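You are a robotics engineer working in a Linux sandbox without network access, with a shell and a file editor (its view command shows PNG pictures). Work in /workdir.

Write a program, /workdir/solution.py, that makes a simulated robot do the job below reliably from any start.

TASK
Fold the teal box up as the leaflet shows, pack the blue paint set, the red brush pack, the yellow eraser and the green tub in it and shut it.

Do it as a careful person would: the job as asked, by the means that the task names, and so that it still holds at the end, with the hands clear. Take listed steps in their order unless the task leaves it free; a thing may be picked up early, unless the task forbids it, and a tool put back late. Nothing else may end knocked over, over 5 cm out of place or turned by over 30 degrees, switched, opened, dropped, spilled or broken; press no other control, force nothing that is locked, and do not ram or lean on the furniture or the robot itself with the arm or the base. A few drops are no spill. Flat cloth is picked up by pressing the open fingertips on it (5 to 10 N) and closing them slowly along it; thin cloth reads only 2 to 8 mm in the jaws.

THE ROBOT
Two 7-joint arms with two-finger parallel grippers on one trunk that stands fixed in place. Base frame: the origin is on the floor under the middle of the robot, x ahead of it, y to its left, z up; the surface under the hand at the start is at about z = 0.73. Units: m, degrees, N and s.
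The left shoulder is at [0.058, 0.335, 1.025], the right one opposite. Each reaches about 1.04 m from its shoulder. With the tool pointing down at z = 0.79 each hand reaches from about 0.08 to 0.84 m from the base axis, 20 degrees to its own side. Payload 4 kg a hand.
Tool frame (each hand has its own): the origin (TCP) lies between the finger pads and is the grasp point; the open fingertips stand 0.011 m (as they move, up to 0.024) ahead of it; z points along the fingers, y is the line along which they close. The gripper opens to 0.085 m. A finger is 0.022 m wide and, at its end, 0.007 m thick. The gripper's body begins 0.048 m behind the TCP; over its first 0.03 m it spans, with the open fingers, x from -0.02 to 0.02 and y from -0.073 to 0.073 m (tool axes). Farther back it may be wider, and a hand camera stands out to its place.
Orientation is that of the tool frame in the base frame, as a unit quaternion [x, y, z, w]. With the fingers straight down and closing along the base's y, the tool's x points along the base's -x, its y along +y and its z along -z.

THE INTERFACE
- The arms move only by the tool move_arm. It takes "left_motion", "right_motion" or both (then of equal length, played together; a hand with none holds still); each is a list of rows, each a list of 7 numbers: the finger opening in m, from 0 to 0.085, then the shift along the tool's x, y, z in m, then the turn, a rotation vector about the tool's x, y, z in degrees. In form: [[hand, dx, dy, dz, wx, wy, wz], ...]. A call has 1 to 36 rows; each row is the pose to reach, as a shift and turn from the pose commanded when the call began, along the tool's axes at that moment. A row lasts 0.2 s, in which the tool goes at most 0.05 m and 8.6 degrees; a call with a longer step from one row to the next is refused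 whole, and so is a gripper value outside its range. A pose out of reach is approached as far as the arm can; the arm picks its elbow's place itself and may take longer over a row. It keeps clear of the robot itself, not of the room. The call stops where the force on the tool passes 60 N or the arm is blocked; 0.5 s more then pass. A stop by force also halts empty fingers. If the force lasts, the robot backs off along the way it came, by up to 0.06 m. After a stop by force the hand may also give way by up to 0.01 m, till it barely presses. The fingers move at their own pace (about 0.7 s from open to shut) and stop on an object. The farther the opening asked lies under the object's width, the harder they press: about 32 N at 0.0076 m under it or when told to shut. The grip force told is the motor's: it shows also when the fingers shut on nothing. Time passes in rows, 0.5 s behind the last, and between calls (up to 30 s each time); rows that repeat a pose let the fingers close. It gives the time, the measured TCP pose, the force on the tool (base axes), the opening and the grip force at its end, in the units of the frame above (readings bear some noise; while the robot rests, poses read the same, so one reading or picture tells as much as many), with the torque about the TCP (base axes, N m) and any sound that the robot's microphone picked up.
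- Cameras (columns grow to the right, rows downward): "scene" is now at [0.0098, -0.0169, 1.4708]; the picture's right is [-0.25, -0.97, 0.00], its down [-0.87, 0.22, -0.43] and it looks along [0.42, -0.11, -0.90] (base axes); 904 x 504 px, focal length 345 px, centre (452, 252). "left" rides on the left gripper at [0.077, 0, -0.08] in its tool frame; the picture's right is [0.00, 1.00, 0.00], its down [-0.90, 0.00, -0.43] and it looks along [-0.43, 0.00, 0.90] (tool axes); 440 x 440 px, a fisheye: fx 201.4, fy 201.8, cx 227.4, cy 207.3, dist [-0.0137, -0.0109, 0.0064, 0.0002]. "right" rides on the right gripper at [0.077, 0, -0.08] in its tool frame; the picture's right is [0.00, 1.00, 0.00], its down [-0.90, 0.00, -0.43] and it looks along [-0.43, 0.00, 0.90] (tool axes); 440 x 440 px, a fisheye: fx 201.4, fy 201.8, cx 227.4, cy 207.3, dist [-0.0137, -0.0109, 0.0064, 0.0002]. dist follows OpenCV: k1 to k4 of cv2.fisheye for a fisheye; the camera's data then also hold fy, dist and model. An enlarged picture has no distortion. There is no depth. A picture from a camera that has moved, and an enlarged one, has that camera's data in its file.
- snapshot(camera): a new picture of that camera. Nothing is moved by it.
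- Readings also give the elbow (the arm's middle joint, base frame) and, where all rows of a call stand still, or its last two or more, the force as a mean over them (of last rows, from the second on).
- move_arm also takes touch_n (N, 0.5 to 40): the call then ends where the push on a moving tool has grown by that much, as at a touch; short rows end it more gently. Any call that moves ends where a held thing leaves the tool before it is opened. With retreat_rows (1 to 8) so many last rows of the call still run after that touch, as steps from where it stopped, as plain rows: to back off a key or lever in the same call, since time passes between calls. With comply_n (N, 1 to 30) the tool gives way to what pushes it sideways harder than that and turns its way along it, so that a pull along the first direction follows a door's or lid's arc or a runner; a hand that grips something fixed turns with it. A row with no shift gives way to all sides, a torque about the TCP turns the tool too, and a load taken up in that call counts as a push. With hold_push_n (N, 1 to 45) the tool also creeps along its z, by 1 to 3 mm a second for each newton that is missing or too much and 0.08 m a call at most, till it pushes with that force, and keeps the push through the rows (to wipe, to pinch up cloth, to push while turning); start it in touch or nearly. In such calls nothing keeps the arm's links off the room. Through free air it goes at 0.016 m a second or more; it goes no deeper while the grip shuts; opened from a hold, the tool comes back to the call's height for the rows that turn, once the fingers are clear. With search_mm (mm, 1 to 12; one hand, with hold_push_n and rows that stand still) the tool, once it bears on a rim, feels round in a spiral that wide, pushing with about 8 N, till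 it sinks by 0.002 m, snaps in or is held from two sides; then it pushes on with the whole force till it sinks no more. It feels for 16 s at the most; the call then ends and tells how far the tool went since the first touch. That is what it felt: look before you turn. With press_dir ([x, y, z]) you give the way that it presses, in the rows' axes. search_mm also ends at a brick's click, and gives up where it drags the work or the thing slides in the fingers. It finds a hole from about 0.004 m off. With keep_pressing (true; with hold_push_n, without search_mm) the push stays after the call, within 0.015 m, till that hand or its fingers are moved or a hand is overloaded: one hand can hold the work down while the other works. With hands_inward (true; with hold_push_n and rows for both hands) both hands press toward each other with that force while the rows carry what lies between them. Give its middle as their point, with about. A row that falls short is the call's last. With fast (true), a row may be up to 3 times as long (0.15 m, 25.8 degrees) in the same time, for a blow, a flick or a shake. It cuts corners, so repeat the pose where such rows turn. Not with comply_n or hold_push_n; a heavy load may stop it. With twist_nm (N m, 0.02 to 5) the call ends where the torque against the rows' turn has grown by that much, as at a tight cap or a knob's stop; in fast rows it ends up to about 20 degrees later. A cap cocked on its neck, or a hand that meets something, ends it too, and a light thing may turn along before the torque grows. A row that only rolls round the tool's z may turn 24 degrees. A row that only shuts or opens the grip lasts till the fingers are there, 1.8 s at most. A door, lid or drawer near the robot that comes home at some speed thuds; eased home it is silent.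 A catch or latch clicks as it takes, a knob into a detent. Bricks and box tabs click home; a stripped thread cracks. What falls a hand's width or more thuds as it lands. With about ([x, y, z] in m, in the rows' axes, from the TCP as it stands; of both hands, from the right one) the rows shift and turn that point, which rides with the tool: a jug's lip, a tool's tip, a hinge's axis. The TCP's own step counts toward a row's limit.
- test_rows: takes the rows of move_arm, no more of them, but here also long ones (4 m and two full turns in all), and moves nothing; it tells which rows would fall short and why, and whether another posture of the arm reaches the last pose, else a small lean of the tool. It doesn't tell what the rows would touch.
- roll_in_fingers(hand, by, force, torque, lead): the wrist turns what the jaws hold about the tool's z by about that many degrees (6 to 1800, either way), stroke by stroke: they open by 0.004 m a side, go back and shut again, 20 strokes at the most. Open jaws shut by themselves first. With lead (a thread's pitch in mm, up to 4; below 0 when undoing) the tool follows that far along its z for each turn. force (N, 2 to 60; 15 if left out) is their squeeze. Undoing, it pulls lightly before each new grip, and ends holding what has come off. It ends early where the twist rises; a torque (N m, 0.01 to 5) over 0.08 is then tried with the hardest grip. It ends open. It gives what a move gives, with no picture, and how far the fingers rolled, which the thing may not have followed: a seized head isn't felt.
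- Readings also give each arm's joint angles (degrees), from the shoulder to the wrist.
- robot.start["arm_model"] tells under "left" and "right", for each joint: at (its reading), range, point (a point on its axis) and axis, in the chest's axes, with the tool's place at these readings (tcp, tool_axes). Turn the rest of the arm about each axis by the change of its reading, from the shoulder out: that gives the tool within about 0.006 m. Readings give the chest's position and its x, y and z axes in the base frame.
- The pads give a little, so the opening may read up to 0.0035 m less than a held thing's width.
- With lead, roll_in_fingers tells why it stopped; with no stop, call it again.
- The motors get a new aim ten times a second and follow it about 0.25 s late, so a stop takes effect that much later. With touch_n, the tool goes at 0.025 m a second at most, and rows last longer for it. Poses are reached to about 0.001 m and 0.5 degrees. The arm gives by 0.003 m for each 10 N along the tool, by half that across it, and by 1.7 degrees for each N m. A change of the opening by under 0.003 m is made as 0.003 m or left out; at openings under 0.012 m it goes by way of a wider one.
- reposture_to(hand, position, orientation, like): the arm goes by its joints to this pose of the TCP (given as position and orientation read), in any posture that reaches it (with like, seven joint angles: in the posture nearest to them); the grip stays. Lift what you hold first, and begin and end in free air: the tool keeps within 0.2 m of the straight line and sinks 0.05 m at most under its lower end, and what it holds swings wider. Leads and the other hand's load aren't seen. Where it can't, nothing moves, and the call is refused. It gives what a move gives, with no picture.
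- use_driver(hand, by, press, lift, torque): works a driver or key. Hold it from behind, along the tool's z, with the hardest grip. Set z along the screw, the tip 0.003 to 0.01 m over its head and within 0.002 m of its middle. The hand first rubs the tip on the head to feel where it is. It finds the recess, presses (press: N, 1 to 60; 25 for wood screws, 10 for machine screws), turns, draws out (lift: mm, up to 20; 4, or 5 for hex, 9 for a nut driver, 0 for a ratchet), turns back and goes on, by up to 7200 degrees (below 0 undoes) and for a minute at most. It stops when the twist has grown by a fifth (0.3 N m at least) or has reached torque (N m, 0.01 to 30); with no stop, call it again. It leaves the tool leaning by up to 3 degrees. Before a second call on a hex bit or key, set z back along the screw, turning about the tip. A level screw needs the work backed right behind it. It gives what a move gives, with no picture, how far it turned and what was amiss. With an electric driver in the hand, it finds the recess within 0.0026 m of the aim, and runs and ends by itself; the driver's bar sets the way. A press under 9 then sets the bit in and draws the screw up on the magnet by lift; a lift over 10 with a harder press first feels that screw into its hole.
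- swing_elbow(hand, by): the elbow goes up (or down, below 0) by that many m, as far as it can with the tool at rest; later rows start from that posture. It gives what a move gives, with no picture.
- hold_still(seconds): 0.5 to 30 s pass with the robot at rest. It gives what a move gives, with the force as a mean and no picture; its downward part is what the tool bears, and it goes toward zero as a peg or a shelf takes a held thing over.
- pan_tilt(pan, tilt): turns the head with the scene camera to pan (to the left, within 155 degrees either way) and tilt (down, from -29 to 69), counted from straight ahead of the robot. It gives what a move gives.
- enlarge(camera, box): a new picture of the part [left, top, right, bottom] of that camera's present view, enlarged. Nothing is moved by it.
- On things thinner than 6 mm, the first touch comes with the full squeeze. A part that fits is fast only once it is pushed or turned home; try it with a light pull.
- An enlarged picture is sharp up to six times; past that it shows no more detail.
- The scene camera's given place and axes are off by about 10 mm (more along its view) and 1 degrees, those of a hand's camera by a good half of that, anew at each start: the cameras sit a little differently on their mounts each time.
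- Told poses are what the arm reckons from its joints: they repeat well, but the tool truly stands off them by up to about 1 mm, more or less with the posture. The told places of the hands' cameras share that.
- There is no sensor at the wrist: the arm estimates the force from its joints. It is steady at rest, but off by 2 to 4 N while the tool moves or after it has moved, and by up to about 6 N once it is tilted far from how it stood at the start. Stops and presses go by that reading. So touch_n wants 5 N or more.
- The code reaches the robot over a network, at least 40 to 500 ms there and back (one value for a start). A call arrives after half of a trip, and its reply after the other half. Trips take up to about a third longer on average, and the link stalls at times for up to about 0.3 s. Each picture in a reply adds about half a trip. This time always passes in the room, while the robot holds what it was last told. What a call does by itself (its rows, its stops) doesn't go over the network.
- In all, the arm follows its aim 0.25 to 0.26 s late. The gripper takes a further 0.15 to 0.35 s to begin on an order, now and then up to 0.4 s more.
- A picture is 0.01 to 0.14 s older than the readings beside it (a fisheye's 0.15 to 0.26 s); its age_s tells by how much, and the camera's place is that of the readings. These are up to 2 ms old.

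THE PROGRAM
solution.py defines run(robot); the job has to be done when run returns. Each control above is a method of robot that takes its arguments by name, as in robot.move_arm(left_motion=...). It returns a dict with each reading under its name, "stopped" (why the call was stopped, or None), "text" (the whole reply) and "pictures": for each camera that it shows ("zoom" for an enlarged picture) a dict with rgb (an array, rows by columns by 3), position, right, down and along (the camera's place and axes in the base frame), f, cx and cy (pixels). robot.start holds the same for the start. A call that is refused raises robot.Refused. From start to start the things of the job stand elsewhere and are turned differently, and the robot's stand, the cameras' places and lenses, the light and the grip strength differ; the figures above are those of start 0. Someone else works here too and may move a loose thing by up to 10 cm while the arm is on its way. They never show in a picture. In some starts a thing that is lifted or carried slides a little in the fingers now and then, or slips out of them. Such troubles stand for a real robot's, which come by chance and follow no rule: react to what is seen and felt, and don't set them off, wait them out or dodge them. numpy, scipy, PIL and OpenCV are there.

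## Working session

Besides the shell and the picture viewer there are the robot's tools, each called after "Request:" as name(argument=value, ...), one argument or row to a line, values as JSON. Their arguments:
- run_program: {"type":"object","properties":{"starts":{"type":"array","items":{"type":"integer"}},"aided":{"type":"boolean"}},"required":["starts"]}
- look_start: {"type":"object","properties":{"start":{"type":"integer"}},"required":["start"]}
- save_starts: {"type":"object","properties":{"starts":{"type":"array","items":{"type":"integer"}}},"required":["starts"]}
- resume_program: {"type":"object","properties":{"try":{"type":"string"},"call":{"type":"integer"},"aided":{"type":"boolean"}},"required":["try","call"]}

Start 0 reads:
clock: 0.0
left_position: [0.5429, 0.2907, 0.981]
left_orientation: [0.0, 1.0, 0.0, 0.0]
left_wrist_force: [0.0, 0.0, 0.0]
left_torque: [0.0, 0.0, 0.0]
left_grip_width: 0.0851
left_grasp_force: 0.0
left_joint angles: [-20.0, 32.7, -41.0, 82.5, 21.8, 72.8, 157.2]
left_elbow: [0.268, 0.4132, 1.3811]
right_position: [0.5302, -0.1184, 0.995]
right_orientation: [0.0, 1.0, 0.0, 0.0]
right_wrist_force: [0.0, 0.0, 0.0]
right_torque: [0.0, 0.0, 0.0]
right_grip_width: 0.0851
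right_grasp_force: 0.1
right_joint angles: [5.1, 34.5, -34.1, 74.2, 19.0, 77.0, 141.2]
right_elbow: [0.2951, -0.3161, 1.3739]
chest position: [-0.0001, -0.0, 1.0249]
chest axes: [[1.0, 0.0, 0.0], [0.0, 1.0, 0.0], [0.0, 0.0, 1.0]]
head pan, tilt: [-14.4, 64.4]
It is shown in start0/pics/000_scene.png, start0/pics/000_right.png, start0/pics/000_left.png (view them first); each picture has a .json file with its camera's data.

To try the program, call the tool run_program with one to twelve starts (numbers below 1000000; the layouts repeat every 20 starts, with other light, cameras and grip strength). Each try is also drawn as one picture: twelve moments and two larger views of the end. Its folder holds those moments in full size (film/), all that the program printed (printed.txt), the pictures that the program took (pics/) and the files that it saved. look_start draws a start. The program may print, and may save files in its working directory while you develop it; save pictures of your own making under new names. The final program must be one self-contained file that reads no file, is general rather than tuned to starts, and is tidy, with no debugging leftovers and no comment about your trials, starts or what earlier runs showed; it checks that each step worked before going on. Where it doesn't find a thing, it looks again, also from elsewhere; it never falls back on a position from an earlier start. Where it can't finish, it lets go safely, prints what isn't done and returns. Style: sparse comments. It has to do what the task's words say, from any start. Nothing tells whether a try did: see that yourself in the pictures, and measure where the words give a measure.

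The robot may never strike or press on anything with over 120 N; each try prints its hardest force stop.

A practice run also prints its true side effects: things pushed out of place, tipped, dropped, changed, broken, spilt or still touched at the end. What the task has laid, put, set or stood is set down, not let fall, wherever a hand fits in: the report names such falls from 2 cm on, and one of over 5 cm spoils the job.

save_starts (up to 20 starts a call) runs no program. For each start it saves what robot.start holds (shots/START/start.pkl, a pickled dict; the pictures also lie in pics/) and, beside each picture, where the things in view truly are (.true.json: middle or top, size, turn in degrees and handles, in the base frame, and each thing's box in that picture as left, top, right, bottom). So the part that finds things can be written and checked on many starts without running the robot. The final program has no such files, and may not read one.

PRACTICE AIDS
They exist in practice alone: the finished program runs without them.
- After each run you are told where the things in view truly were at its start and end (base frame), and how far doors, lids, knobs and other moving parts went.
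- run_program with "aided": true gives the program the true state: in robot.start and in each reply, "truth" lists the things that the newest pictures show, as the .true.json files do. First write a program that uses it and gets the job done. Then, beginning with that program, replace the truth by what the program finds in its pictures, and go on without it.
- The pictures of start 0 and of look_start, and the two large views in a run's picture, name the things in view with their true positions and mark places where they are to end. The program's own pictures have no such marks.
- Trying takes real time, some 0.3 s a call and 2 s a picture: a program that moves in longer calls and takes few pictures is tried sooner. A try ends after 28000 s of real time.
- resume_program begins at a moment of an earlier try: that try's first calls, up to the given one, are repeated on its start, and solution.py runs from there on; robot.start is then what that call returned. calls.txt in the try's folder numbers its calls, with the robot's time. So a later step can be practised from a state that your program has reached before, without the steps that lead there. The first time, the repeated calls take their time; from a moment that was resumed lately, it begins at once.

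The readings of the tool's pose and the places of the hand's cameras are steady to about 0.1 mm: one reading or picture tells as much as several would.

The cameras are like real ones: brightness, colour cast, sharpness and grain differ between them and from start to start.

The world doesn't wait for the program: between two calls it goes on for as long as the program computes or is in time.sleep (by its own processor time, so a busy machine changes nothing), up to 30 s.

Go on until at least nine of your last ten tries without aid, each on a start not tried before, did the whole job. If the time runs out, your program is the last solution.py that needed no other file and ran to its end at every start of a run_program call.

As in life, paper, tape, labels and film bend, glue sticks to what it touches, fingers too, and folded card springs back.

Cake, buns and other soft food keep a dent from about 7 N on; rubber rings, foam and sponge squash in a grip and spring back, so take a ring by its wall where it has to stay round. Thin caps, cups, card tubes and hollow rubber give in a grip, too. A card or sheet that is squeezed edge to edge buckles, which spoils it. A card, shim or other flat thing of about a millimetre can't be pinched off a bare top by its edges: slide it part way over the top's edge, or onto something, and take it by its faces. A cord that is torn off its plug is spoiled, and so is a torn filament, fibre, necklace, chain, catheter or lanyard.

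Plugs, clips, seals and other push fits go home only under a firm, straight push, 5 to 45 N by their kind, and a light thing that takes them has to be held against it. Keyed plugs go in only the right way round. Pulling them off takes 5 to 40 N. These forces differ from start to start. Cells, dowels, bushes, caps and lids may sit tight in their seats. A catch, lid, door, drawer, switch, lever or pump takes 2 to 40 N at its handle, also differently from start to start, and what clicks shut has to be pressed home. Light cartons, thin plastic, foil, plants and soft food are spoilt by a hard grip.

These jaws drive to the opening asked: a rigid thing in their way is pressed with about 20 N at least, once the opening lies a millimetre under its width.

```bash
cd /workdir; ls -laR . | head -50; cat start0/pics/*.json; nproc; free -g; python3 -V
```

```text
.:
total 16
drwxr-xr-x  4 agent agent 4096 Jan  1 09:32 .
drwxr-xr-x 22 root  root  4096 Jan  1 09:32 ..
drwxr-xr-x  2 agent agent 4096 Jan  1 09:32 pics
drwxr-xr-x  3 agent agent 4096 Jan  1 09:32 start0

./pics:
total 8
drwxr-xr-x 2 agent agent 4096 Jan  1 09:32 .
drwxr-xr-x 4 agent agent 4096 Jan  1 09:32 ..

./start0:
total 12
drwxr-xr-x 3 agent agent 4096 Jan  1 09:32 .
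drwxr-xr-x 4 agent agent 4096 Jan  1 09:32 ..
drwxr-xr-x 2 agent agent 4096 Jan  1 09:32 pics

./start0/pics:
total 1184
drwxr-xr-x 2 agent agent   4096 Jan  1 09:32 .
drwxr-xr-x 3 agent agent   4096 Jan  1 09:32 ..
-rw-r--r-- 1 agent agent    273 Jan  1  1970 000_left.json
-rw-r--r-- 1 agent agent 257681 Jan  1  1970 000_left.png
-rw-r--r-- 1 agent agent    275 Jan  1  1970 000_right.json
-rw-r--r-- 1 agent agent 307511 Jan  1  1970 000_right.png
-rw-r--r-- 1 agent agent    199 Jan  1  1970 000_scene.json
-rw-r--r-- 1 agent agent 621448 Jan  1  1970 000_scene.png
{"position": [0.4665, 0.2909, 1.0609], "right": [0.0003, 1.0, -0.0007], "down": [0.9022, 0.0001, 0.4314], "along": [0.4314, -0.0007, -0.9022], "f": 201.4, "cx": 227.4, "cy": 207.3, "fy": 201.8, "dist": [-0.0137, -0.0109, 0.0064, 0.0002], "model": "fisheye", "age_s": 0.225}{"position": [0.4535, -0.1184, 1.0749], "right": [0.0006, 1.0, -0.0008], "down": [0.9022, -0.0001, 0.4313], "along": [0.4313, -0.0009, -0.9022], "f": 201.4, "cx": 227.4, "cy": 207.3, "fy": 201.8, "dist": [-0.0137, -0.0109, 0.0064, 0.0002], "model": "fisheye", "age_s": 0.222}{"position": [0.0098, -0.0169, 1.4708], "right": [-0.2485, -0.9686, 0.0], "down": [-0.8735, 0.224, -0.4322], "along": [0.4187, -0.1074, -0.9018], "f": 344.8, "cx": 452.0, "cy": 252.0, "age_s": 0.041}2
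               total        used        free      shared  buff/cache   available
Mem:               3           0           3           0           0           3
Swap:              0           0           0
Python 3.13.15
```

View /workdir/start0/pics/000_scene.png

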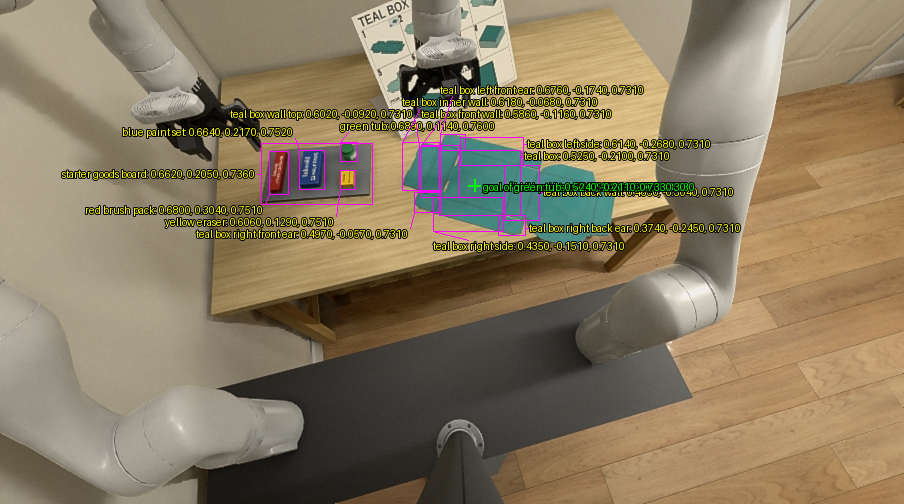

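View /workdir/start0/pics/000_right.png

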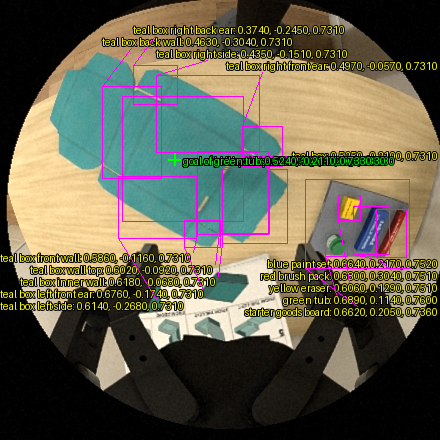

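View /workdir/start0/pics/000_left.png

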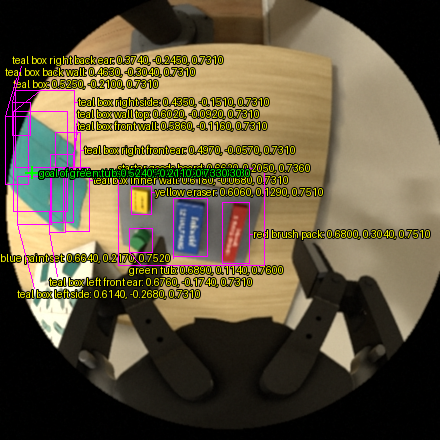

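Request:
save_starts(
  starts=[0,1,2,3,4,5,6,7,8,9,10,11,12,13,14,15,16,17,18,19],
)

```text
shots/0: start.pkl, pics/000_scene.true.json, pics/000_right.true.json, pics/000_left.true.json
shots/1: start.pkl, pics/000_scene.true.json, pics/000_right.true.json, pics/000_left.true.json
shots/2: start.pkl, pics/000_scene.true.json, pics/000_right.true.json, pics/000_left.true.json
shots/3: start.pkl, pics/000_scene.true.json, pics/000_right.true.json, pics/000_left.true.json
shots/4: start.pkl, pics/000_scene.true.json, pics/000_right.true.json, pics/000_left.true.json
shots/5: start.pkl, pics/000_scene.true.json, pics/000_right.true.json, pics/000_left.true.json
shots/6: start.pkl, pics/000_scene.true.json, pics/000_right.true.json, pics/000_left.true.json
shots/7: start.pkl, pics/000_scene.true.json, pics/000_right.true.json, pics/000_left.true.json
shots/8: start.pkl, pics/000_scene.true.json, pics/000_right.true.json, pics/000_left.true.json
shots/9: start.pkl, pics/000_scene.true.json, pics/000_right.true.json, pics/000_left.true.json
shots/10: start.pkl, pics/000_scene.true.json, pics/000_right.true.json, pics/000_left.true.json
shots/11: start.pkl, pics/000_scene.true.json, pics/000_right.true.json, pics/000_left.true.json
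shots/12: start.pkl, pics/000_scene.true.json, pics/000_right.true.json, pics/000_left.true.json
shots/13: start.pkl, pics/000_scene.true.json, pics/000_right.true.json, pics/000_left.true.json
shots/14: start.pkl, pics/000_scene.true.json, pics/000_right.true.json, pics/000_left.true.json
shots/15: start.pkl, pics/000_scene.true.json, pics/000_right.true.json, pics/000_left.true.json
shots/16: start.pkl, pics/000_scene.true.json, pics/000_right.true.json, pics/000_left.true.json
shots/17: start.pkl, pics/000_scene.true.json, pics/000_right.true.json, pics/000_left.true.json
shots/18: start.pkl, pics/000_scene.true.json, pics/000_right.true.json, pics/000_left.true.json
shots/19: start.pkl, pics/000_scene.true.json, pics/000_right.true.json, pics/000_left.true.json
```

```bash
cd /workdir; ls -R shots/0; cat shots/0/pics/000_scene.true.json; python3 -c "
import pickle
s=pickle.load(open('shots/0/start.pkl','rb'))
for k,v in s.items():
    if k=='pictures':
        for c,p in v.items(): print(c,{a:(b.shape if a=='rgb' else b) for a,b in p.items()})
    else: print(k,':',v)
"; pip list 2>/dev/null
```

```text
shots/0:
pics
start.pkl

shots/0/pics:
000_left.json
000_left.png
000_left.true.json
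000_right.json
000_right.png
000_right.true.json
000_scene.json
000_scene.png
000_scene.true.json
{"time_s": 0.0, "things": [{"name": "teal box", "centre": [0.525, -0.21, 0.731], "size": [0.163, 0.173, 0.003], "yaw": 147.0, "tilt": 0, "foot_top_z": [0.73, 0.733], "box": [439, 150, 520, 215]}, {"name": "blue paint set", "centre": [0.664, 0.217, 0.752], "size": [0.112, 0.052, 0.021], "yaw": -10.0, "tilt": 0, "foot_top_z": [0.742, 0.763], "box": [299, 150, 324, 189]}, {"name": "teal box inside", "top": [0.524, -0.211, 0.733], "size": [0.136, 0.136], "yaw": 147.0}, {"name": "red brush pack", "centre": [0.68, 0.304, 0.751], "size": [0.128, 0.026, 0.018], "yaw": -10.0, "tilt": 0, "foot_top_z": [0.742, 0.76], "box": [269, 151, 288, 194]}, {"name": "yellow eraser", "centre": [0.606, 0.129, 0.751], "size": [0.044, 0.034, 0.018], "yaw": -10.0, "tilt": 0, "foot_top_z": [0.742, 0.76], "box": [340, 170, 355, 189]}, {"name": "green tub", "centre": [0.689, 0.114, 0.76], "size": [0.036, 0.036, 0.037], "yaw": -10.0, "tilt": 0, "foot_top_z": [0.742, 0.779], "box": [340, 142, 357, 161]}, {"name": "teal box front wall", "centre": [0.586, -0.116, 0.731], "moves": "turns", "axis": [0.84, -0.55, 0.0], "pivot": [0.572, -0.137, 0.731], "now": -0.0, "shut_open": [90.0, 0.0], "box": [421, 145, 459, 197]}, {"name": "teal box right front ear", "centre": [0.497, -0.057, 0.731], "handles": [[0.513, -0.04, 0.731]], "moves": "turns", "axis": [0.84, -0.55, 0.0], "pivot": [0.48, -0.081, 0.731], "now": -0.0, "shut_open": [90.0, 0.0], "box": [414, 192, 440, 212]}, {"name": "teal box wall top", "centre": [0.602, -0.092, 0.731], "moves": "turns", "axis": [0.84, -0.55, 0.0], "pivot": [0.6, -0.095, 0.731], "now": -0.0, "shut_open": [90.0, 0.0], "box": [419, 146, 441, 191]}, {"name": "teal box right side", "centre":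 [0.435, -0.151, 0.731], "moves": "turns", "axis": [0.55, 0.84, 0.0], "pivot": [0.457, -0.165, 0.731], "now": 0.0, "shut_open": [90.0, 0.0], "box": [433, 197, 503, 231]}, {"name": "teal box inner wall", "centre": [0.618, -0.068, 0.731], "handles": [[0.627, -0.054, 0.731]], "moves": "turns", "axis": [0.84, -0.55, 0.0], "pivot": [0.604, -0.089, 0.731], "now": -0.0, "shut_open": [90.0, 0.0], "box": [402, 142, 439, 190]}, {"name": "starter goods board", "centre": [0.662, 0.205, 0.736], "size": [0.17, 0.28, 0.012], "yaw": -10.0, "tilt": 0, "foot_top_z": [0.73, 0.742], "box": [261, 143, 372, 204]}, {"name": "teal box left front ear", "centre": [0.676, -0.174, 0.731], "handles": [[0.68, -0.15, 0.731]], "moves": "turns", "axis": [0.84, -0.55, 0.0], "pivot": [0.66, -0.199, 0.731], "now": -0.0, "shut_open": [90.0, 0.0], "box": [440, 134, 465, 150]}, {"name": "teal box left side", "centre": [0.614, -0.268, 0.731], "moves": "turns", "axis": [-0.55, -0.84, 0.0], "pivot": [0.593, -0.254, 0.731], "now": -0.0, "shut_open": [90.0, 0.0], "box": [460, 137, 523, 165]}, {"name": "teal box back wall", "centre": [0.463, -0.304, 0.731], "moves": "turns", "axis": [-0.84, 0.55, 0.0], "pivot": [0.477, -0.282, 0.731], "now": -0.0, "shut_open": [90.0, 0.0], "box": [504, 165, 539, 220]}, {"name": "teal box right back ear", "centre": [0.374, -0.245, 0.731], "handles": [[0.366, -0.265, 0.731]], "moves": "turns", "axis": [-0.84, 0.55, 0.0], "pivot": [0.389, -0.22, 0.731], "now": 0.0, "shut_open": [90.0, 0.0], "box": [498, 215, 525, 235]}]}stopped : None
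text : clock: 0.0
left_position: [0.5429, 0.2907, 0.981]
left_orientation: [0.0, 1.0, 0.0, 0.0]
left_wrist_force: [0.0, 0.0, 0.0]
left_torque: [0.0, 0.0, 0.0]
left_grip_width: 0.0851
left_grasp_force: 0.0
left_joint angles: [-20.0, 32.7, -41.0, 82.5, 21.8, 72.8, 157.2]
left_elbow: [0.268, 0.4132, 1.3811]
right_position: [0.5302, -0.1184, 0.995]
right_orientation: [0.0, 1.0, 0.0, 0.0]
right_wrist_force: [0.0, 0.0, 0.0]
right_torque: [0.0, 0.0, 0.0]
right_grip_width: 0.0851
right_grasp_force: 0.1
right_joint angles: [5.1, 34.5, -34.1, 74.2, 19.0, 77.0, 141.2]
right_elbow: [0.2951, -0.3161, 1.3739]
chest position: [-0.0001, -0.0, 1.0249]
chest axes: [[1.0, 0.0, 0.0], [0.0, 1.0, 0.0], [0.0, 0.0, 1.0]]
head pan, tilt: [-14.4, 64.4]
clock : 0.0
left_position : [0.5429, 0.2907, 0.981]
left_orientation : [0.0, 1.0, 0.0, 0.0]
left_wrist_force : [0.0, 0.0, 0.0]
left_torque : [0.0, 0.0, 0.0]
left_grip_width : 0.0851
left_grasp_force : 0.0
left_joint angles : [-20.0, 32.7, -41.0, 82.5, 21.8, 72.8, 157.2]
left_elbow : [0.268, 0.4132, 1.3811]
right_position : [0.5302, -0.1184, 0.995]
right_orientation : [0.0, 1.0, 0.0, 0.0]
right_wrist_force : [0.0, 0.0, 0.0]
right_torque : [0.0, 0.0, 0.0]
right_grip_width : 0.0851
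right_grasp_force : 0.1
right_joint angles : [5.1, 34.5, -34.1, 74.2, 19.0, 77.0, 141.2]
right_elbow : [0.2951, -0.3161, 1.3739]
chest position : [-0.0001, -0.0, 1.0249]
chest axes : [[1.0, 0.0, 0.0], [0.0, 1.0, 0.0], [0.0, 0.0, 1.0]]
head pan, tilt : [-14.4, 64.4]
scene {'position': array([ 0.0098, -0.0169,  1.4708]), 'right': array([-0.2485, -0.9686,  0.    ]), 'down': array([-0.8735,  0.224 , -0.4322]), 'along': array([ 0.4187, -0.1074, -0.9018]), 'f': 344.8, 'cx': 452.0, 'cy': 252.0, 'age_s': 0.041, 'rgb': (504, 904, 3)}
right {'position': array([ 0.4535, -0.1184,  1.0749]), 'right': array([ 6.e-04,  1.e+00, -8.e-04]), 'down': array([ 9.022e-01, -1.000e-04,  4.313e-01]), 'along': array([ 4.313e-01, -9.000e-04, -9.022e-01]), 'f': 201.4, 'cx': 227.4, 'cy': 207.3, 'fy': 201.8, 'dist': array([-0.0137, -0.0109,  0.0064,  0.0002]), 'model': 'fisheye', 'age_s': 0.222, 'rgb': (440, 440, 3)}
left {'position': array([0.4665, 0.2909, 1.0609]), 'right': array([ 3.e-04,  1.e+00, -7.e-04]), 'down': array([9.022e-01, 1.000e-04, 4.314e-01]), 'along': array([ 4.314e-01, -7.000e-04, -9.022e-01]), 'f': 201.4, 'cx': 227.4, 'cy': 207.3, 'fy': 201.8, 'dist': array([-0.0137, -0.0109,  0.0064,  0.0002]), 'model': 'fisheye', 'age_s': 0.225, 'rgb': (440, 440, 3)}
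arm_model : {'left': {'at': [-20.05, 32.71, -40.96, 82.55, 21.76, 72.79, 157.17], 'range': [[-175.0, 175.0], [-126.0, 126.0], [-175.0, 175.0], [2.0, 145.0], [-175.0, 175.0], [-117.0, 117.0], [-175.0, 175.0]], 'point': [[0.06, 0.33, -0.1284], [0.0582, 0.3351, 0.0], [0.1628, 0.38, 0.177], [0.2679, 0.4133, 0.3563], [0.4498, 0.3303, 0.297], [0.543, 0.2908, 0.2657], [0.543, 0.2906, 0.0982]], 'axis': [[0.0, 0.0, -1.0], [-0.3428, 0.9394, 0.0], [0.5077, 0.1852, 0.8414], [0.2594, 0.8985, -0.3543], [0.8805, -0.3707, -0.2955], [0.388, 0.9217, -0.0002], [0.0003, -0.0003, -1.0]], 'slides': [False, False, False, False, False, False, False], 'tcp': [0.543, 0.2906, -0.0438], 'tool_axes': [[-1.0, 0.0, -0.0003], [0.0, 1.0, -0.0003], [0.0003, -0.0003, -1.0]]}, 'right': {'at': [5.1, 34.48, -34.14, 74.16, 19.04, 76.95, 141.23], 'range': [[-175.0, 175.0], [-126.0, 126.0], [-175.0, 175.0], [2.0, 145.0], [-175.0, 175.0], [-117.0, 117.0], [-175.0, 175.0]], 'point': [[0.06, -0.33, -0.1284], [0.0605, -0.3354, 0.0], [0.1797, -0.3311, 0.1734], [0.2949, -0.3155, 0.3489], [0.4498, -0.1835, 0.3039], [0.5302, -0.1187, 0.28], [0.5301, -0.1186, 0.1125]], 'axis': [[0.0, 0.0, 1.0], [-0.0889, 0.996, 0.0], [-0.5638, -0.0503, -0.8244], [-0.5343, 0.7833, 0.3177], [-0.7598, -0.6098, 0.2257], [-0.6259, 0.7799, -0.0002], [-0.0002, 0.0001, 1.0]], 'slides': [False, False, False, False, False, False, False], 'tcp': [0.5301, -0.1186, -0.0295], 'tool_axes': [[-1.0, 0.0004, -0.0002], [0.0004, 1.0, -0.0001], [0.0002, -0.0001, -1.0]]}}
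```

```bash
cd /workdir; mkdir -p tmp; python3 -c "
import cv2,numpy as np
for k in range(2):
    ims=[]
    for i in range(k*10,k*10+10):
        im=cv2.imread(f'shots/{i}/pics/000_scene.png')[0:330,100:804]
        cv2.putText(im,str(i),(10,30),0,1,(0,0,255),2)
        ims.append(im)
    cv2.imwrite(f'tmp/m{k}.png',np.vstack([np.hstack(ims[j:j+2]) for j in range(0,10,2)]))
"
```

```text
(no output)
```

View /workdir/tmp/m0.png

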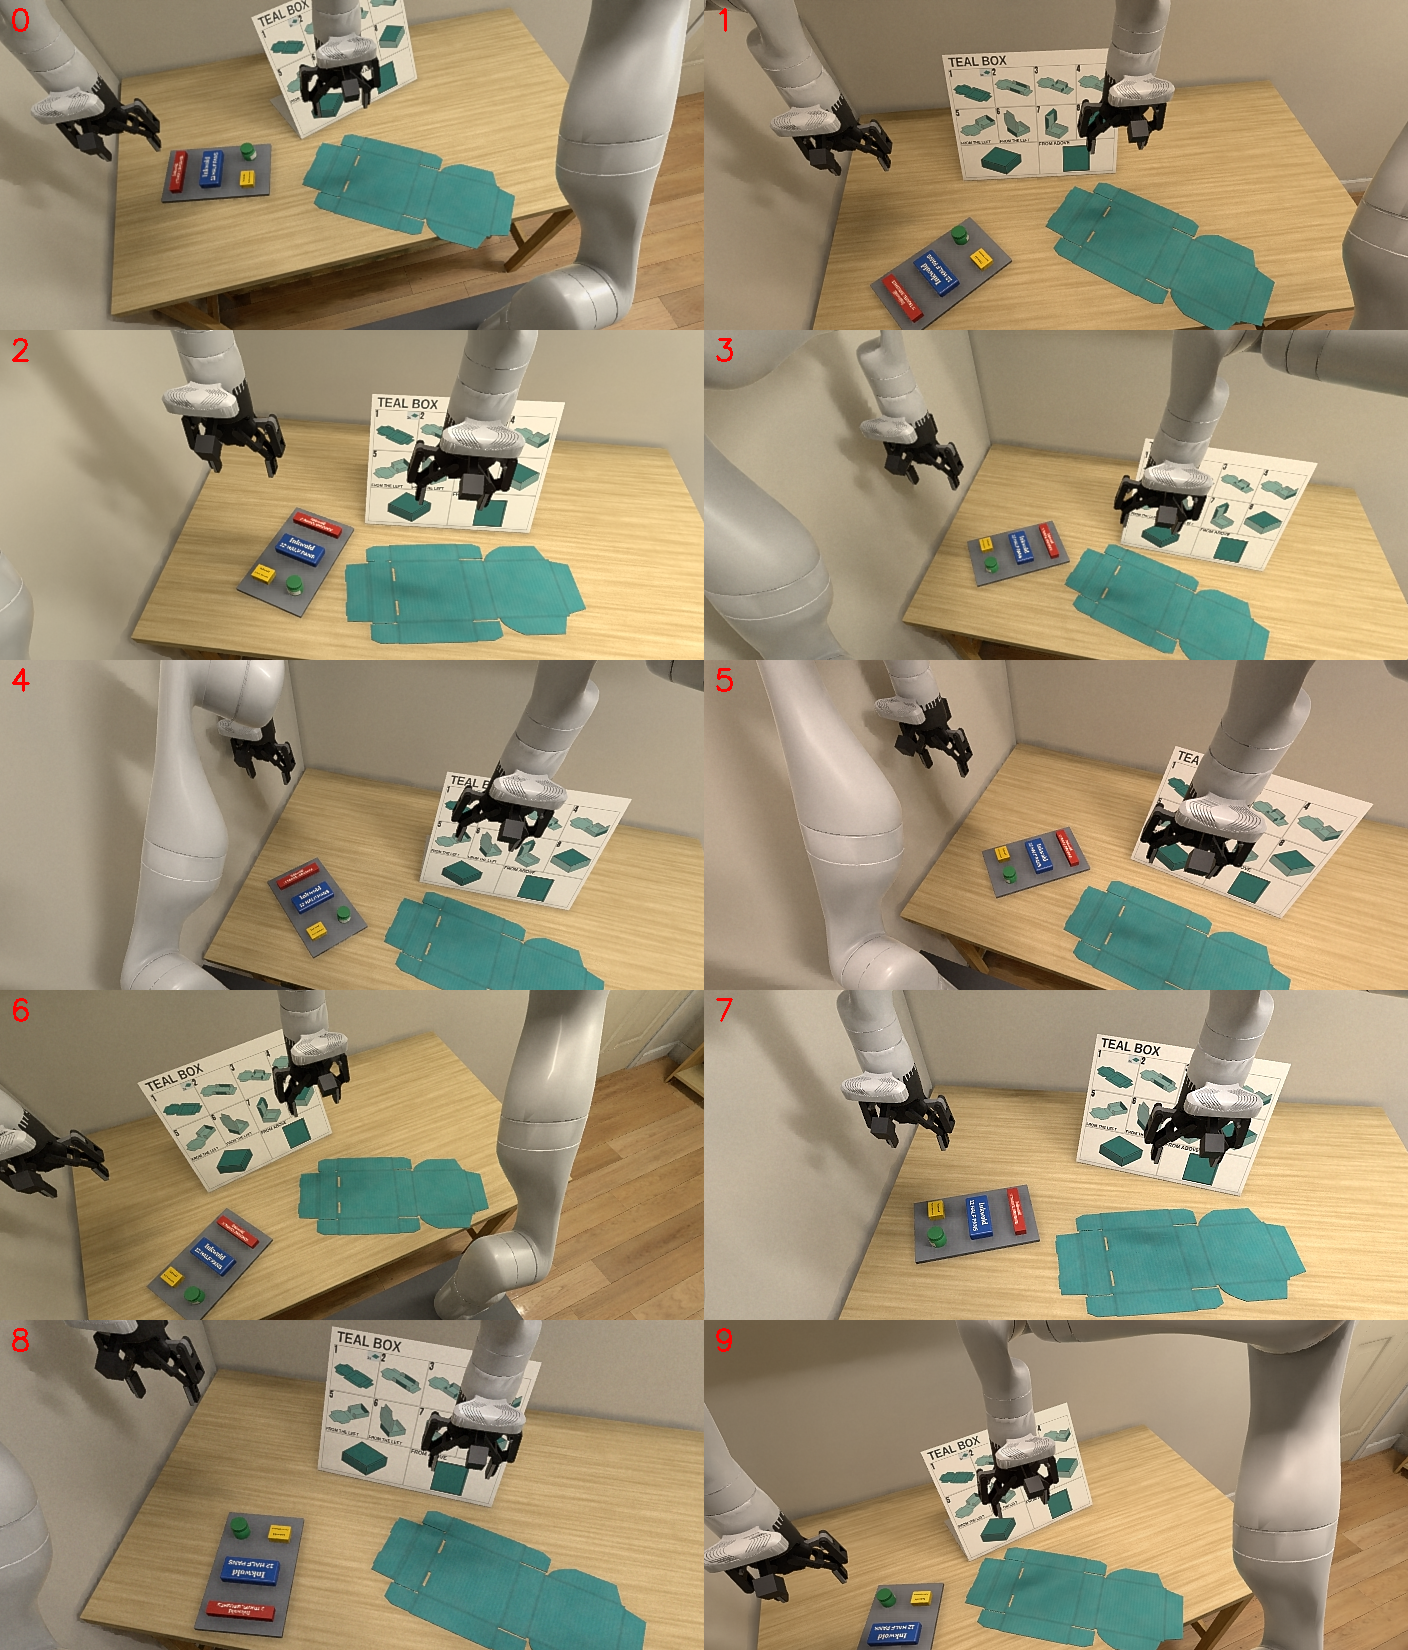

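View /workdir/tmp/m1.png

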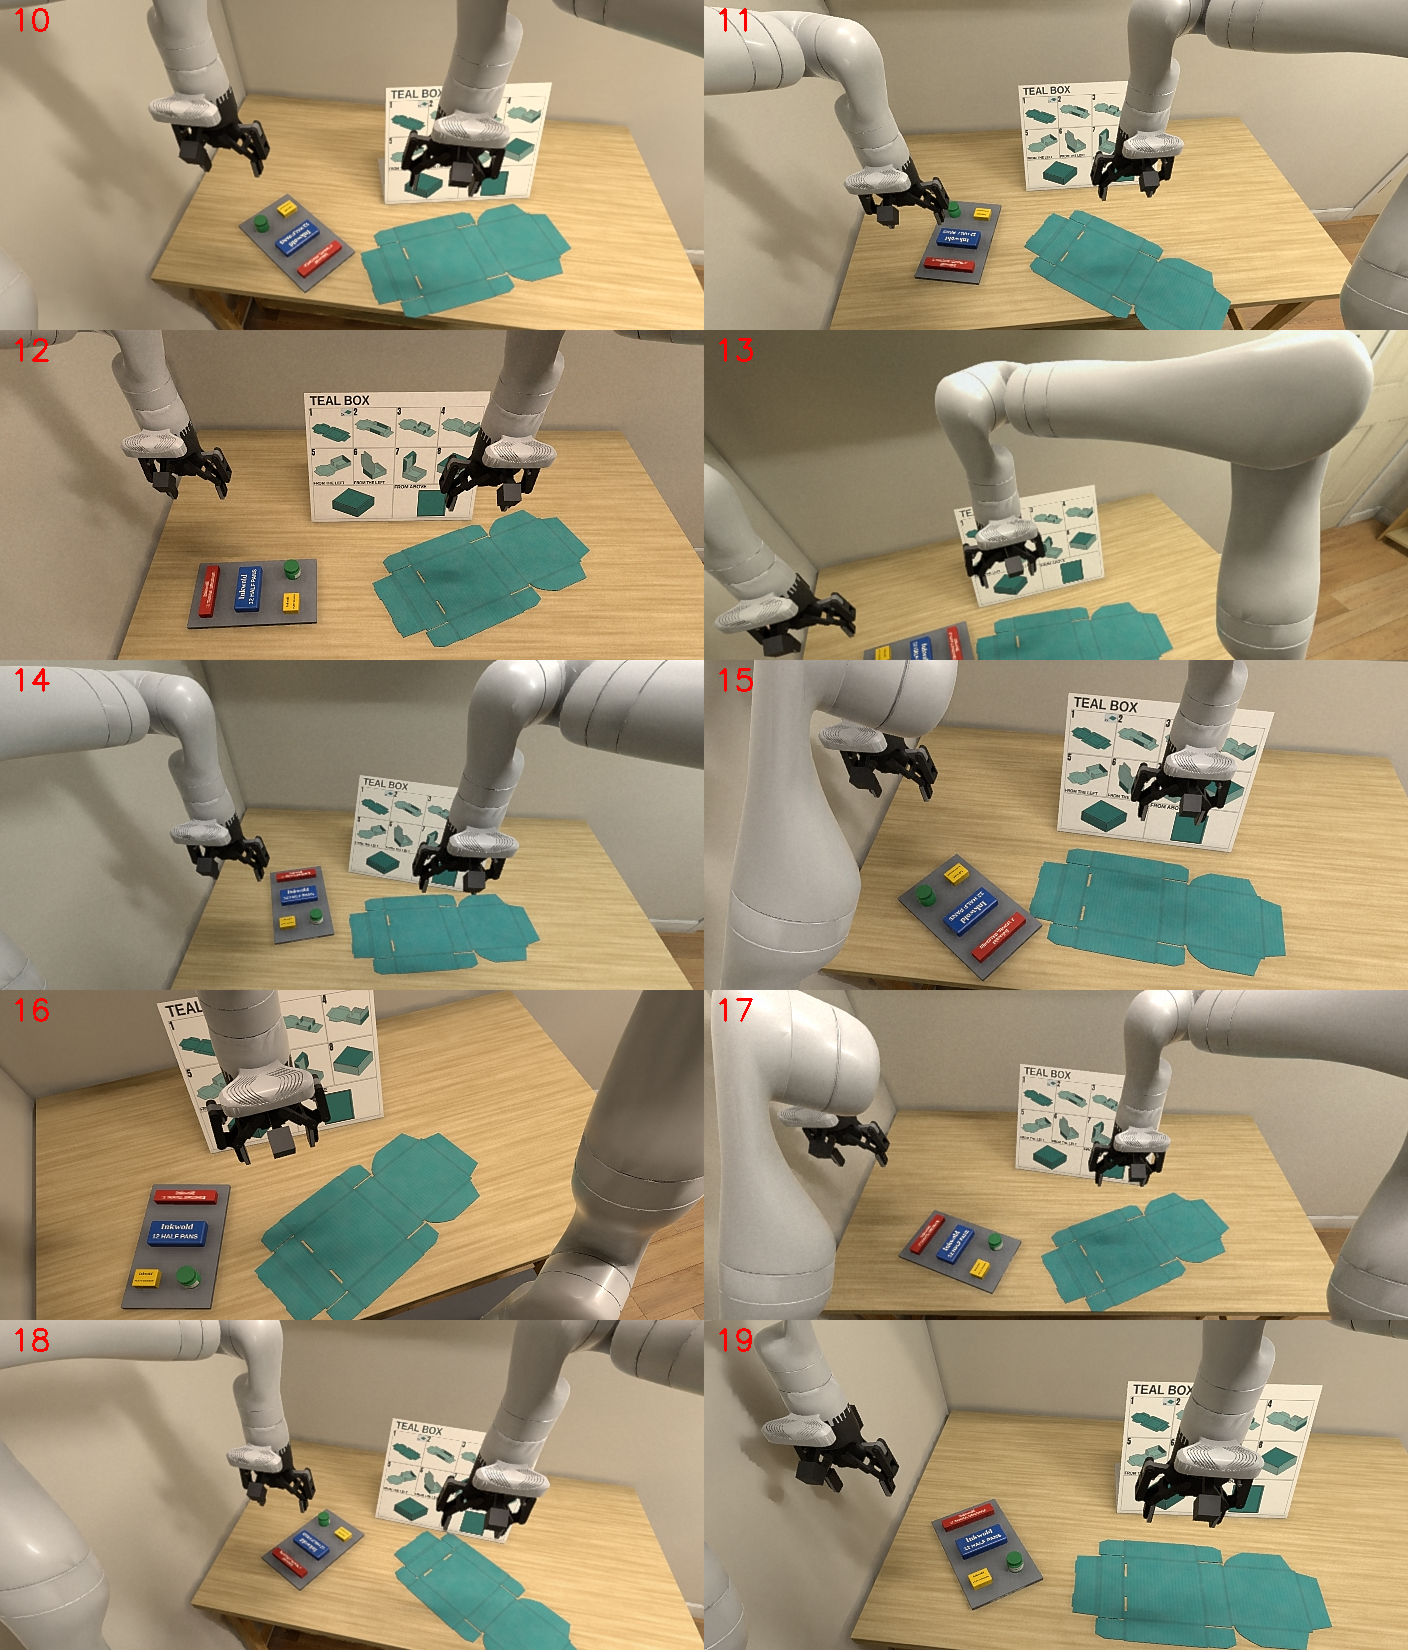

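```bash
cd /workdir; python3 -c "
import json,pickle,numpy as np
for i in range(20):
    T={}
    for c in ['scene','left','right']:
        for t in json.load(open(f'shots/{i}/pics/000_{c}.true.json'))['things']: T[t['name']]=t
    s=pickle.load(open(f'shots/{i}/start.pkl','rb'))
    b=T['teal box']
    print(i,'box',b['centre'],b['size'],b['yaw'],T['teal box inside']['size'],'L',s['left_position'],'R',s['right_position'],s['head pan, tilt'])
    print('    ',[ (n,t['centre'],t['size'],t['yaw']) for n,t in T.items() if not n.startswith('teal')])
"
```

```text
0 box [0.525, -0.21, 0.731] [0.163, 0.173, 0.003] 147.0 [0.136, 0.136] L [0.5429, 0.2907, 0.981] R [0.5302, -0.1184, 0.995] [-14.4, 64.4]
     [('blue paint set', [0.664, 0.217, 0.752], [0.112, 0.052, 0.021], -10.0), ('red brush pack', [0.68, 0.304, 0.751], [0.128, 0.026, 0.018], -10.0), ('yellow eraser', [0.606, 0.129, 0.751], [0.044, 0.034, 0.018], -10.0), ('green tub', [0.689, 0.114, 0.76], [0.036, 0.036, 0.037], -10.0), ('starter goods board', [0.662, 0.205, 0.736], [0.17, 0.28, 0.012], -10.0)]
1 box [0.472, -0.249, 0.731] [0.163, 0.173, 0.003] 142.0 [0.136, 0.136] L [0.5523, 0.2969, 0.97] R [0.5097, -0.1881, 1.0061] [-6.9, 60.0]
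     [('blue paint set', [0.421, 0.212, 0.752], [0.112, 0.052, 0.021], 36.0), ('red brush pack', [0.37, 0.283, 0.751], [0.128, 0.026, 0.018], 36.0), ('yellow eraser', [0.444, 0.108, 0.751], [0.044, 0.034, 0.018], 36.0), ('green tub', [0.512, 0.157, 0.76], [0.036, 0.036, 0.037], 36.0), ('starter goods board', [0.428, 0.202, 0.736], [0.17, 0.28, 0.012], 36.0)]
2 box [0.481, -0.108, 0.731] [0.163, 0.173, 0.003] -171.0 [0.136, 0.136] L [0.4801, 0.2545, 1.0517] R [0.452, -0.0853, 1.0493] [8.0, 57.3]
     [('blue paint set', [0.541, 0.208, 0.752], [0.112, 0.052, 0.021], -108.0), ('red brush pack', [0.625, 0.181, 0.751], [0.128, 0.026, 0.018], -108.0), ('yellow eraser', [0.462, 0.278, 0.751], [0.044, 0.034, 0.018], -108.0), ('green tub', [0.436, 0.198, 0.76], [0.036, 0.036, 0.037], -108.0), ('starter goods board', [0.53, 0.211, 0.736], [0.17, 0.28, 0.012], -108.0)]
3 box [0.49, -0.135, 0.731] [0.163, 0.173, 0.003] 162.0 [0.136, 0.136] L [0.4973, 0.3699, 1.032] R [0.451, -0.09, 1.0449] [11.9, 58.1]
     [('blue paint set', [0.567, 0.223, 0.752], [0.112, 0.052, 0.021], -150.0), ('red brush pack', [0.611, 0.147, 0.751], [0.128, 0.026, 0.018], -150.0), ('yellow eraser', [0.555, 0.328, 0.751], [0.044, 0.034, 0.018], -150.0), ('green tub', [0.483, 0.286, 0.76], [0.036, 0.036, 0.037], -150.0), ('starter goods board', [0.561, 0.233, 0.736], [0.17, 0.28, 0.012], -150.0)]
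4 box [0.392, -0.167, 0.731] [0.163, 0.173, 0.003] 170.0 [0.136, 0.136] L [0.6055, 0.4117, 0.9762] R [0.4482, -0.1022, 1.0634] [15.3, 60.1]
     [('blue paint set', [0.419, 0.258, 0.752], [0.112, 0.052, 0.021], -42.0), ('red brush pack', [0.478, 0.323, 0.751], [0.128, 0.026, 0.018], -42.0), ('yellow eraser', [0.323, 0.214, 0.751], [0.044, 0.034, 0.018], -42.0), ('green tub', [0.385, 0.157, 0.76], [0.036, 0.036, 0.037], -42.0), ('starter goods board', [0.411, 0.249, 0.736], [0.17, 0.28, 0.012], -42.0), ('starter box leaflet', [0.669, -0.229, 0.863], [0.42, 0.193, 0.265], -88.0)]
5 box [0.39, -0.053, 0.731] [0.163, 0.173, 0.003] 172.0 [0.136, 0.136] L [0.5119, 0.4945, 1.0048] R [0.3733, -0.0381, 1.0557] [20.7, 61.6]
     [('blue paint set', [0.529, 0.292, 0.752], [0.112, 0.052, 0.021], -140.0), ('red brush pack', [0.586, 0.225, 0.751], [0.128, 0.026, 0.018], -140.0), ('yellow eraser', [0.498, 0.393, 0.751], [0.044, 0.034, 0.018], -140.0), ('green tub', [0.434, 0.339, 0.76], [0.036, 0.036, 0.037], -140.0), ('starter goods board', [0.521, 0.301, 0.736], [0.17, 0.28, 0.012], -140.0)]
6 box [0.444, -0.288, 0.731] [0.163, 0.173, 0.003] 157.0 [0.136, 0.136] L [0.5312, 0.2872, 1.0108] R [0.5105, -0.1871, 1.0316] [-25.5, 64.8]
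     [('blue paint set', [0.425, 0.16, 0.752], [0.112, 0.052, 0.021], -150.0), ('red brush pack', [0.469, 0.084, 0.751], [0.128, 0.026, 0.018], -150.0), ('yellow eraser', [0.413, 0.265, 0.751], [0.044, 0.034, 0.018], -150.0), ('green tub', [0.34, 0.223, 0.76], [0.036, 0.036, 0.037], -150.0), ('starter goods board', [0.419, 0.17, 0.736], [0.17, 0.28, 0.012], -150.0), ('starter box leaflet', [0.763, -0.068, 0.863], [0.42, 0.193, 0.265], -82.0)]
7 box [0.497, -0.15, 0.731] [0.163, 0.173, 0.003] -171.0 [0.136, 0.136] L [0.5496, 0.3027, 0.9916] R [0.5188, -0.1628, 1.022] [5.1, 56.4]
     [('blue paint set', [0.565, 0.235, 0.752], [0.112, 0.052, 0.021], -163.0), ('red brush pack', [0.591, 0.151, 0.751], [0.128, 0.026, 0.018], -163.0), ('yellow eraser', [0.576, 0.34, 0.751], [0.044, 0.034, 0.018], -163.0), ('green tub', [0.496, 0.315, 0.76], [0.036, 0.036, 0.037], -163.0), ('starter goods board', [0.561, 0.247, 0.736], [0.17, 0.28, 0.012], -163.0)]
8 box [0.465, -0.171, 0.731] [0.163, 0.173, 0.003] 164.0 [0.136, 0.136] L [0.5296, 0.4017, 1.0375] R [0.5358, -0.091, 0.9644] [10.4, 61.0]
     [('blue paint set', [0.382, 0.274, 0.752], [0.112, 0.052, 0.021], 95.0), ('red brush pack', [0.294, 0.266, 0.751], [0.128, 0.026, 0.018], 95.0), ('yellow eraser', [0.482, 0.241, 0.751], [0.044, 0.034, 0.018], 95.0), ('green tub', [0.475, 0.324, 0.76], [0.036, 0.036, 0.037], 95.0), ('starter box leaflet', [0.772, -0.01, 0.863], [0.42, 0.193, 0.265], -95.0)]
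9 box [0.501, -0.201, 0.731] [0.163, 0.173, 0.003] 143.0 [0.136, 0.136] L [0.4997, 0.2131, 1.007] R [0.5165, -0.169, 1.0273] [-23.9, 52.2]
     [('blue paint set', [0.526, 0.169, 0.752], [0.112, 0.052, 0.021], 68.0), ('red brush pack', [0.444, 0.202, 0.751], [0.128, 0.026, 0.018], 68.0), ('yellow eraser', [0.6, 0.094, 0.751], [0.044, 0.034, 0.018], 68.0), ('green tub', [0.632, 0.172, 0.76], [0.036, 0.036, 0.037], 68.0), ('starter goods board', [0.537, 0.165, 0.736], [0.17, 0.28, 0.012], 68.0)]
10 box [0.537, -0.136, 0.731] [0.163, 0.173, 0.003] -156.0 [0.136, 0.136] L [0.4555, 0.2967, 1.0622] R [0.4549, -0.0688, 1.0708] [9.1, 56.0]
     [('blue paint set', [0.537, 0.237, 0.752], [0.112, 0.052, 0.021], 142.0), ('red brush pack', [0.483, 0.168, 0.751], [0.128, 0.026, 0.018], 142.0), ('yellow eraser', [0.629, 0.289, 0.751], [0.044, 0.034, 0.018], 142.0), ('green tub', [0.563, 0.34, 0.76], [0.036, 0.036, 0.037], 142.0), ('starter goods board', [0.544, 0.247, 0.736], [0.17, 0.28, 0.012], 142.0)]
11 box [0.552, -0.187, 0.731] [0.163, 0.173, 0.003] 142.0 [0.136, 0.136] L [0.5006, 0.2116, 0.9867] R [0.5037, -0.2043, 1.0188] [-6.0, 53.1]
     [('blue paint set', [0.643, 0.187, 0.752], [0.112, 0.052, 0.021], 77.0), ('red brush pack', [0.557, 0.206, 0.751], [0.128, 0.026, 0.018], 77.0), ('yellow eraser', [0.728, 0.124, 0.751], [0.044, 0.034, 0.018], 77.0), ('green tub', [0.746, 0.206, 0.76], [0.036, 0.036, 0.037], 77.0), ('starter goods board', [0.654, 0.184, 0.736], [0.17, 0.28, 0.012], 77.0)]
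12 box [0.511, -0.265, 0.731] [0.163, 0.173, 0.003] -156.0 [0.136, 0.136] L [0.5589, 0.2852, 0.9644] R [0.4937, -0.2269, 1.0024] [-0.1, 57.8]
     [('blue paint set', [0.472, 0.223, 0.752], [0.112, 0.052, 0.021], 3.0), ('red brush pack', [0.467, 0.311, 0.751], [0.128, 0.026, 0.018], 3.0), ('yellow eraser', [0.435, 0.124, 0.751], [0.044, 0.034, 0.018], 3.0), ('green tub', [0.519, 0.129, 0.76], [0.036, 0.036, 0.037], 3.0), ('starter goods board', [0.473, 0.211, 0.736], [0.17, 0.28, 0.012], 3.0)]
13 box [0.443, -0.16, 0.731] [0.163, 0.173, 0.003] 170.0 [0.136, 0.136] L [0.4717, 0.27, 1.0023] R [0.4515, -0.0888, 1.0557] [-21.5, 48.9]
     [('blue paint set', [0.534, 0.166, 0.752], [0.112, 0.052, 0.021], 180.0), ('red brush pack', [0.533, 0.078, 0.751], [0.128, 0.026, 0.018], 180.0), ('yellow eraser', [0.576, 0.262, 0.751], [0.044, 0.034, 0.018], 180.0), ('green tub', [0.492, 0.263, 0.76], [0.036, 0.036, 0.037], 180.0), ('starter goods board', [0.534, 0.178, 0.736], [0.17, 0.28, 0.012], 180.0)]
14 box [0.559, -0.168, 0.731] [0.163, 0.173, 0.003] -172.0 [0.136, 0.136] L [0.4775, 0.2592, 1.0243] R [0.4306, -0.1608, 1.0643] [2.7, 51.5]
     [('blue paint set', [0.656, 0.192, 0.752], [0.112, 0.052, 0.021], -76.0), ('red brush pack', [0.741, 0.214, 0.751], [0.128, 0.026, 0.018], -76.0), ('yellow eraser', [0.551, 0.209, 0.751], [0.044, 0.034, 0.018], -76.0), ('green tub', [0.572, 0.128, 0.76], [0.036, 0.036, 0.037], -76.0), ('starter goods board', [0.644, 0.189, 0.736], [0.17, 0.28, 0.012], -76.0)]
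15 box [0.504, -0.079, 0.732] [0.163, 0.173, 0.003] 175.0 [0.136, 0.136] L [0.5353, 0.3504, 0.9759] R [0.5286, -0.1262, 0.9799] [7.1, 59.6]
     [('blue paint set', [0.431, 0.241, 0.753], [0.112, 0.052, 0.021], 144.0), ('red brush pack', [0.379, 0.17, 0.752], [0.128, 0.026, 0.018], 144.0), ('yellow eraser', [0.522, 0.294, 0.752], [0.044, 0.034, 0.018], 144.0), ('green tub', [0.454, 0.344, 0.761], [0.036, 0.036, 0.037], 144.0), ('starter goods board', [0.438, 0.25, 0.737], [0.17, 0.28, 0.012], 144.0), ('starter box leaflet', [0.779, -0.127, 0.863], [0.42, 0.193, 0.265], -93.0)]
16 box [0.35, -0.144, 0.731] [0.163, 0.173, 0.003] -156.0 [0.136, 0.136] L [0.4817, 0.4014, 1.0731] R [0.3731, -0.0478, 1.0373] [-18.9, 64.5]
     [('blue paint set', [0.463, 0.189, 0.752], [0.112, 0.052, 0.021], -109.0), ('red brush pack', [0.546, 0.16, 0.751], [0.128, 0.026, 0.018], -109.0), ('yellow eraser', [0.385, 0.261, 0.751], [0.044, 0.034, 0.018], -109.0), ('green tub', [0.357, 0.182, 0.76], [0.036, 0.036, 0.037], -109.0), ('starter goods board', [0.452, 0.193, 0.736], [0.17, 0.28, 0.012], -109.0)]
17 box [0.498, -0.18, 0.731] [0.163, 0.173, 0.003] -155.0 [0.136, 0.136] L [0.5702, 0.4161, 0.9859] R [0.5223, -0.1459, 0.983] [1.1, 57.5]
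     [('blue paint set', [0.508, 0.255, 0.752], [0.112, 0.052, 0.021], -22.0), ('red brush pack', [0.541, 0.336, 0.751], [0.128, 0.026, 0.018], -22.0), ('yellow eraser', [0.432, 0.181, 0.751], [0.044, 0.034, 0.018], -22.0), ('green tub', [0.51, 0.149, 0.76], [0.036, 0.036, 0.037], -22.0), ('starter goods board', [0.503, 0.244, 0.736], [0.17, 0.28, 0.012], -22.0)]
18 box [0.564, -0.194, 0.731] [0.163, 0.173, 0.003] 143.0 [0.136, 0.136] L [0.4766, 0.261, 1.0192] R [0.4435, -0.1199, 1.0719] [12.1, 55.5]
     [('blue paint set', [0.584, 0.256, 0.752], [0.112, 0.052, 0.021], 60.0), ('red brush pack', [0.508, 0.3, 0.751], [0.128, 0.026, 0.018], 60.0), ('yellow eraser', [0.648, 0.171, 0.751], [0.044, 0.034, 0.018], 60.0), ('green tub', [0.689, 0.244, 0.76], [0.036, 0.036, 0.037], 60.0), ('starter goods board', [0.595, 0.25, 0.736], [0.17, 0.28, 0.012], 60.0)]
19 box [0.52, -0.163, 0.731] [0.163, 0.173, 0.003] -179.0 [0.136, 0.136] L [0.4852, 0.3969, 1.0118] R [0.4422, -0.1249, 1.0455] [7.5, 55.0]
     [('blue paint set', [0.593, 0.257, 0.752], [0.112, 0.052, 0.021], -56.0), ('red brush pack', [0.665, 0.307, 0.751], [0.128, 0.026, 0.018], -56.0), ('yellow eraser', [0.489, 0.236, 0.751], [0.044, 0.034, 0.018], -56.0), ('green tub', [0.537, 0.167, 0.76], [0.036, 0.036, 0.037], -56.0), ('starter goods board', [0.583, 0.25, 0.736], [0.17, 0.28, 0.012], -56.0)]
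```

```bash
cd /workdir; cat > solution.py <<'EOF'
import numpy as np, json
def run(robot):
    print([m for m in dir(robot) if not m.startswith('_')])
    print(json.dumps(robot.start.get('truth')))
    r = robot.move_arm(right_motion=[[0.085, 0.015*i, -0.03*i, 0, 0,0,0] for i in range(1,9)])
    print(r['text']); print(r.keys(), r['pictures'].keys())
    for box in ([395,55,600,200],[400,60,500,130],[490,60,600,130],[400,110,500,180],[490,110,600,180],[400,145,600,205],[400,60,460,110],[455,65,515,115],[500,65,560,115],[400,100,460,150],[445,100,505,150],[500,100,560,150]):
        r = robot.enlarge(camera='scene', box=box)
    r = robot.snapshot(camera='scene')
    r = robot.enlarge(camera='scene', box=[370,210,660,360])
    print(r['text']); print({k:v for k,v in r['pictures']['zoom'].items() if k!='rgb'}, r['pictures']['zoom']['rgb'].shape)
    print(json.dumps(r.get('truth')))
EOF
```

```text
(no output)
```

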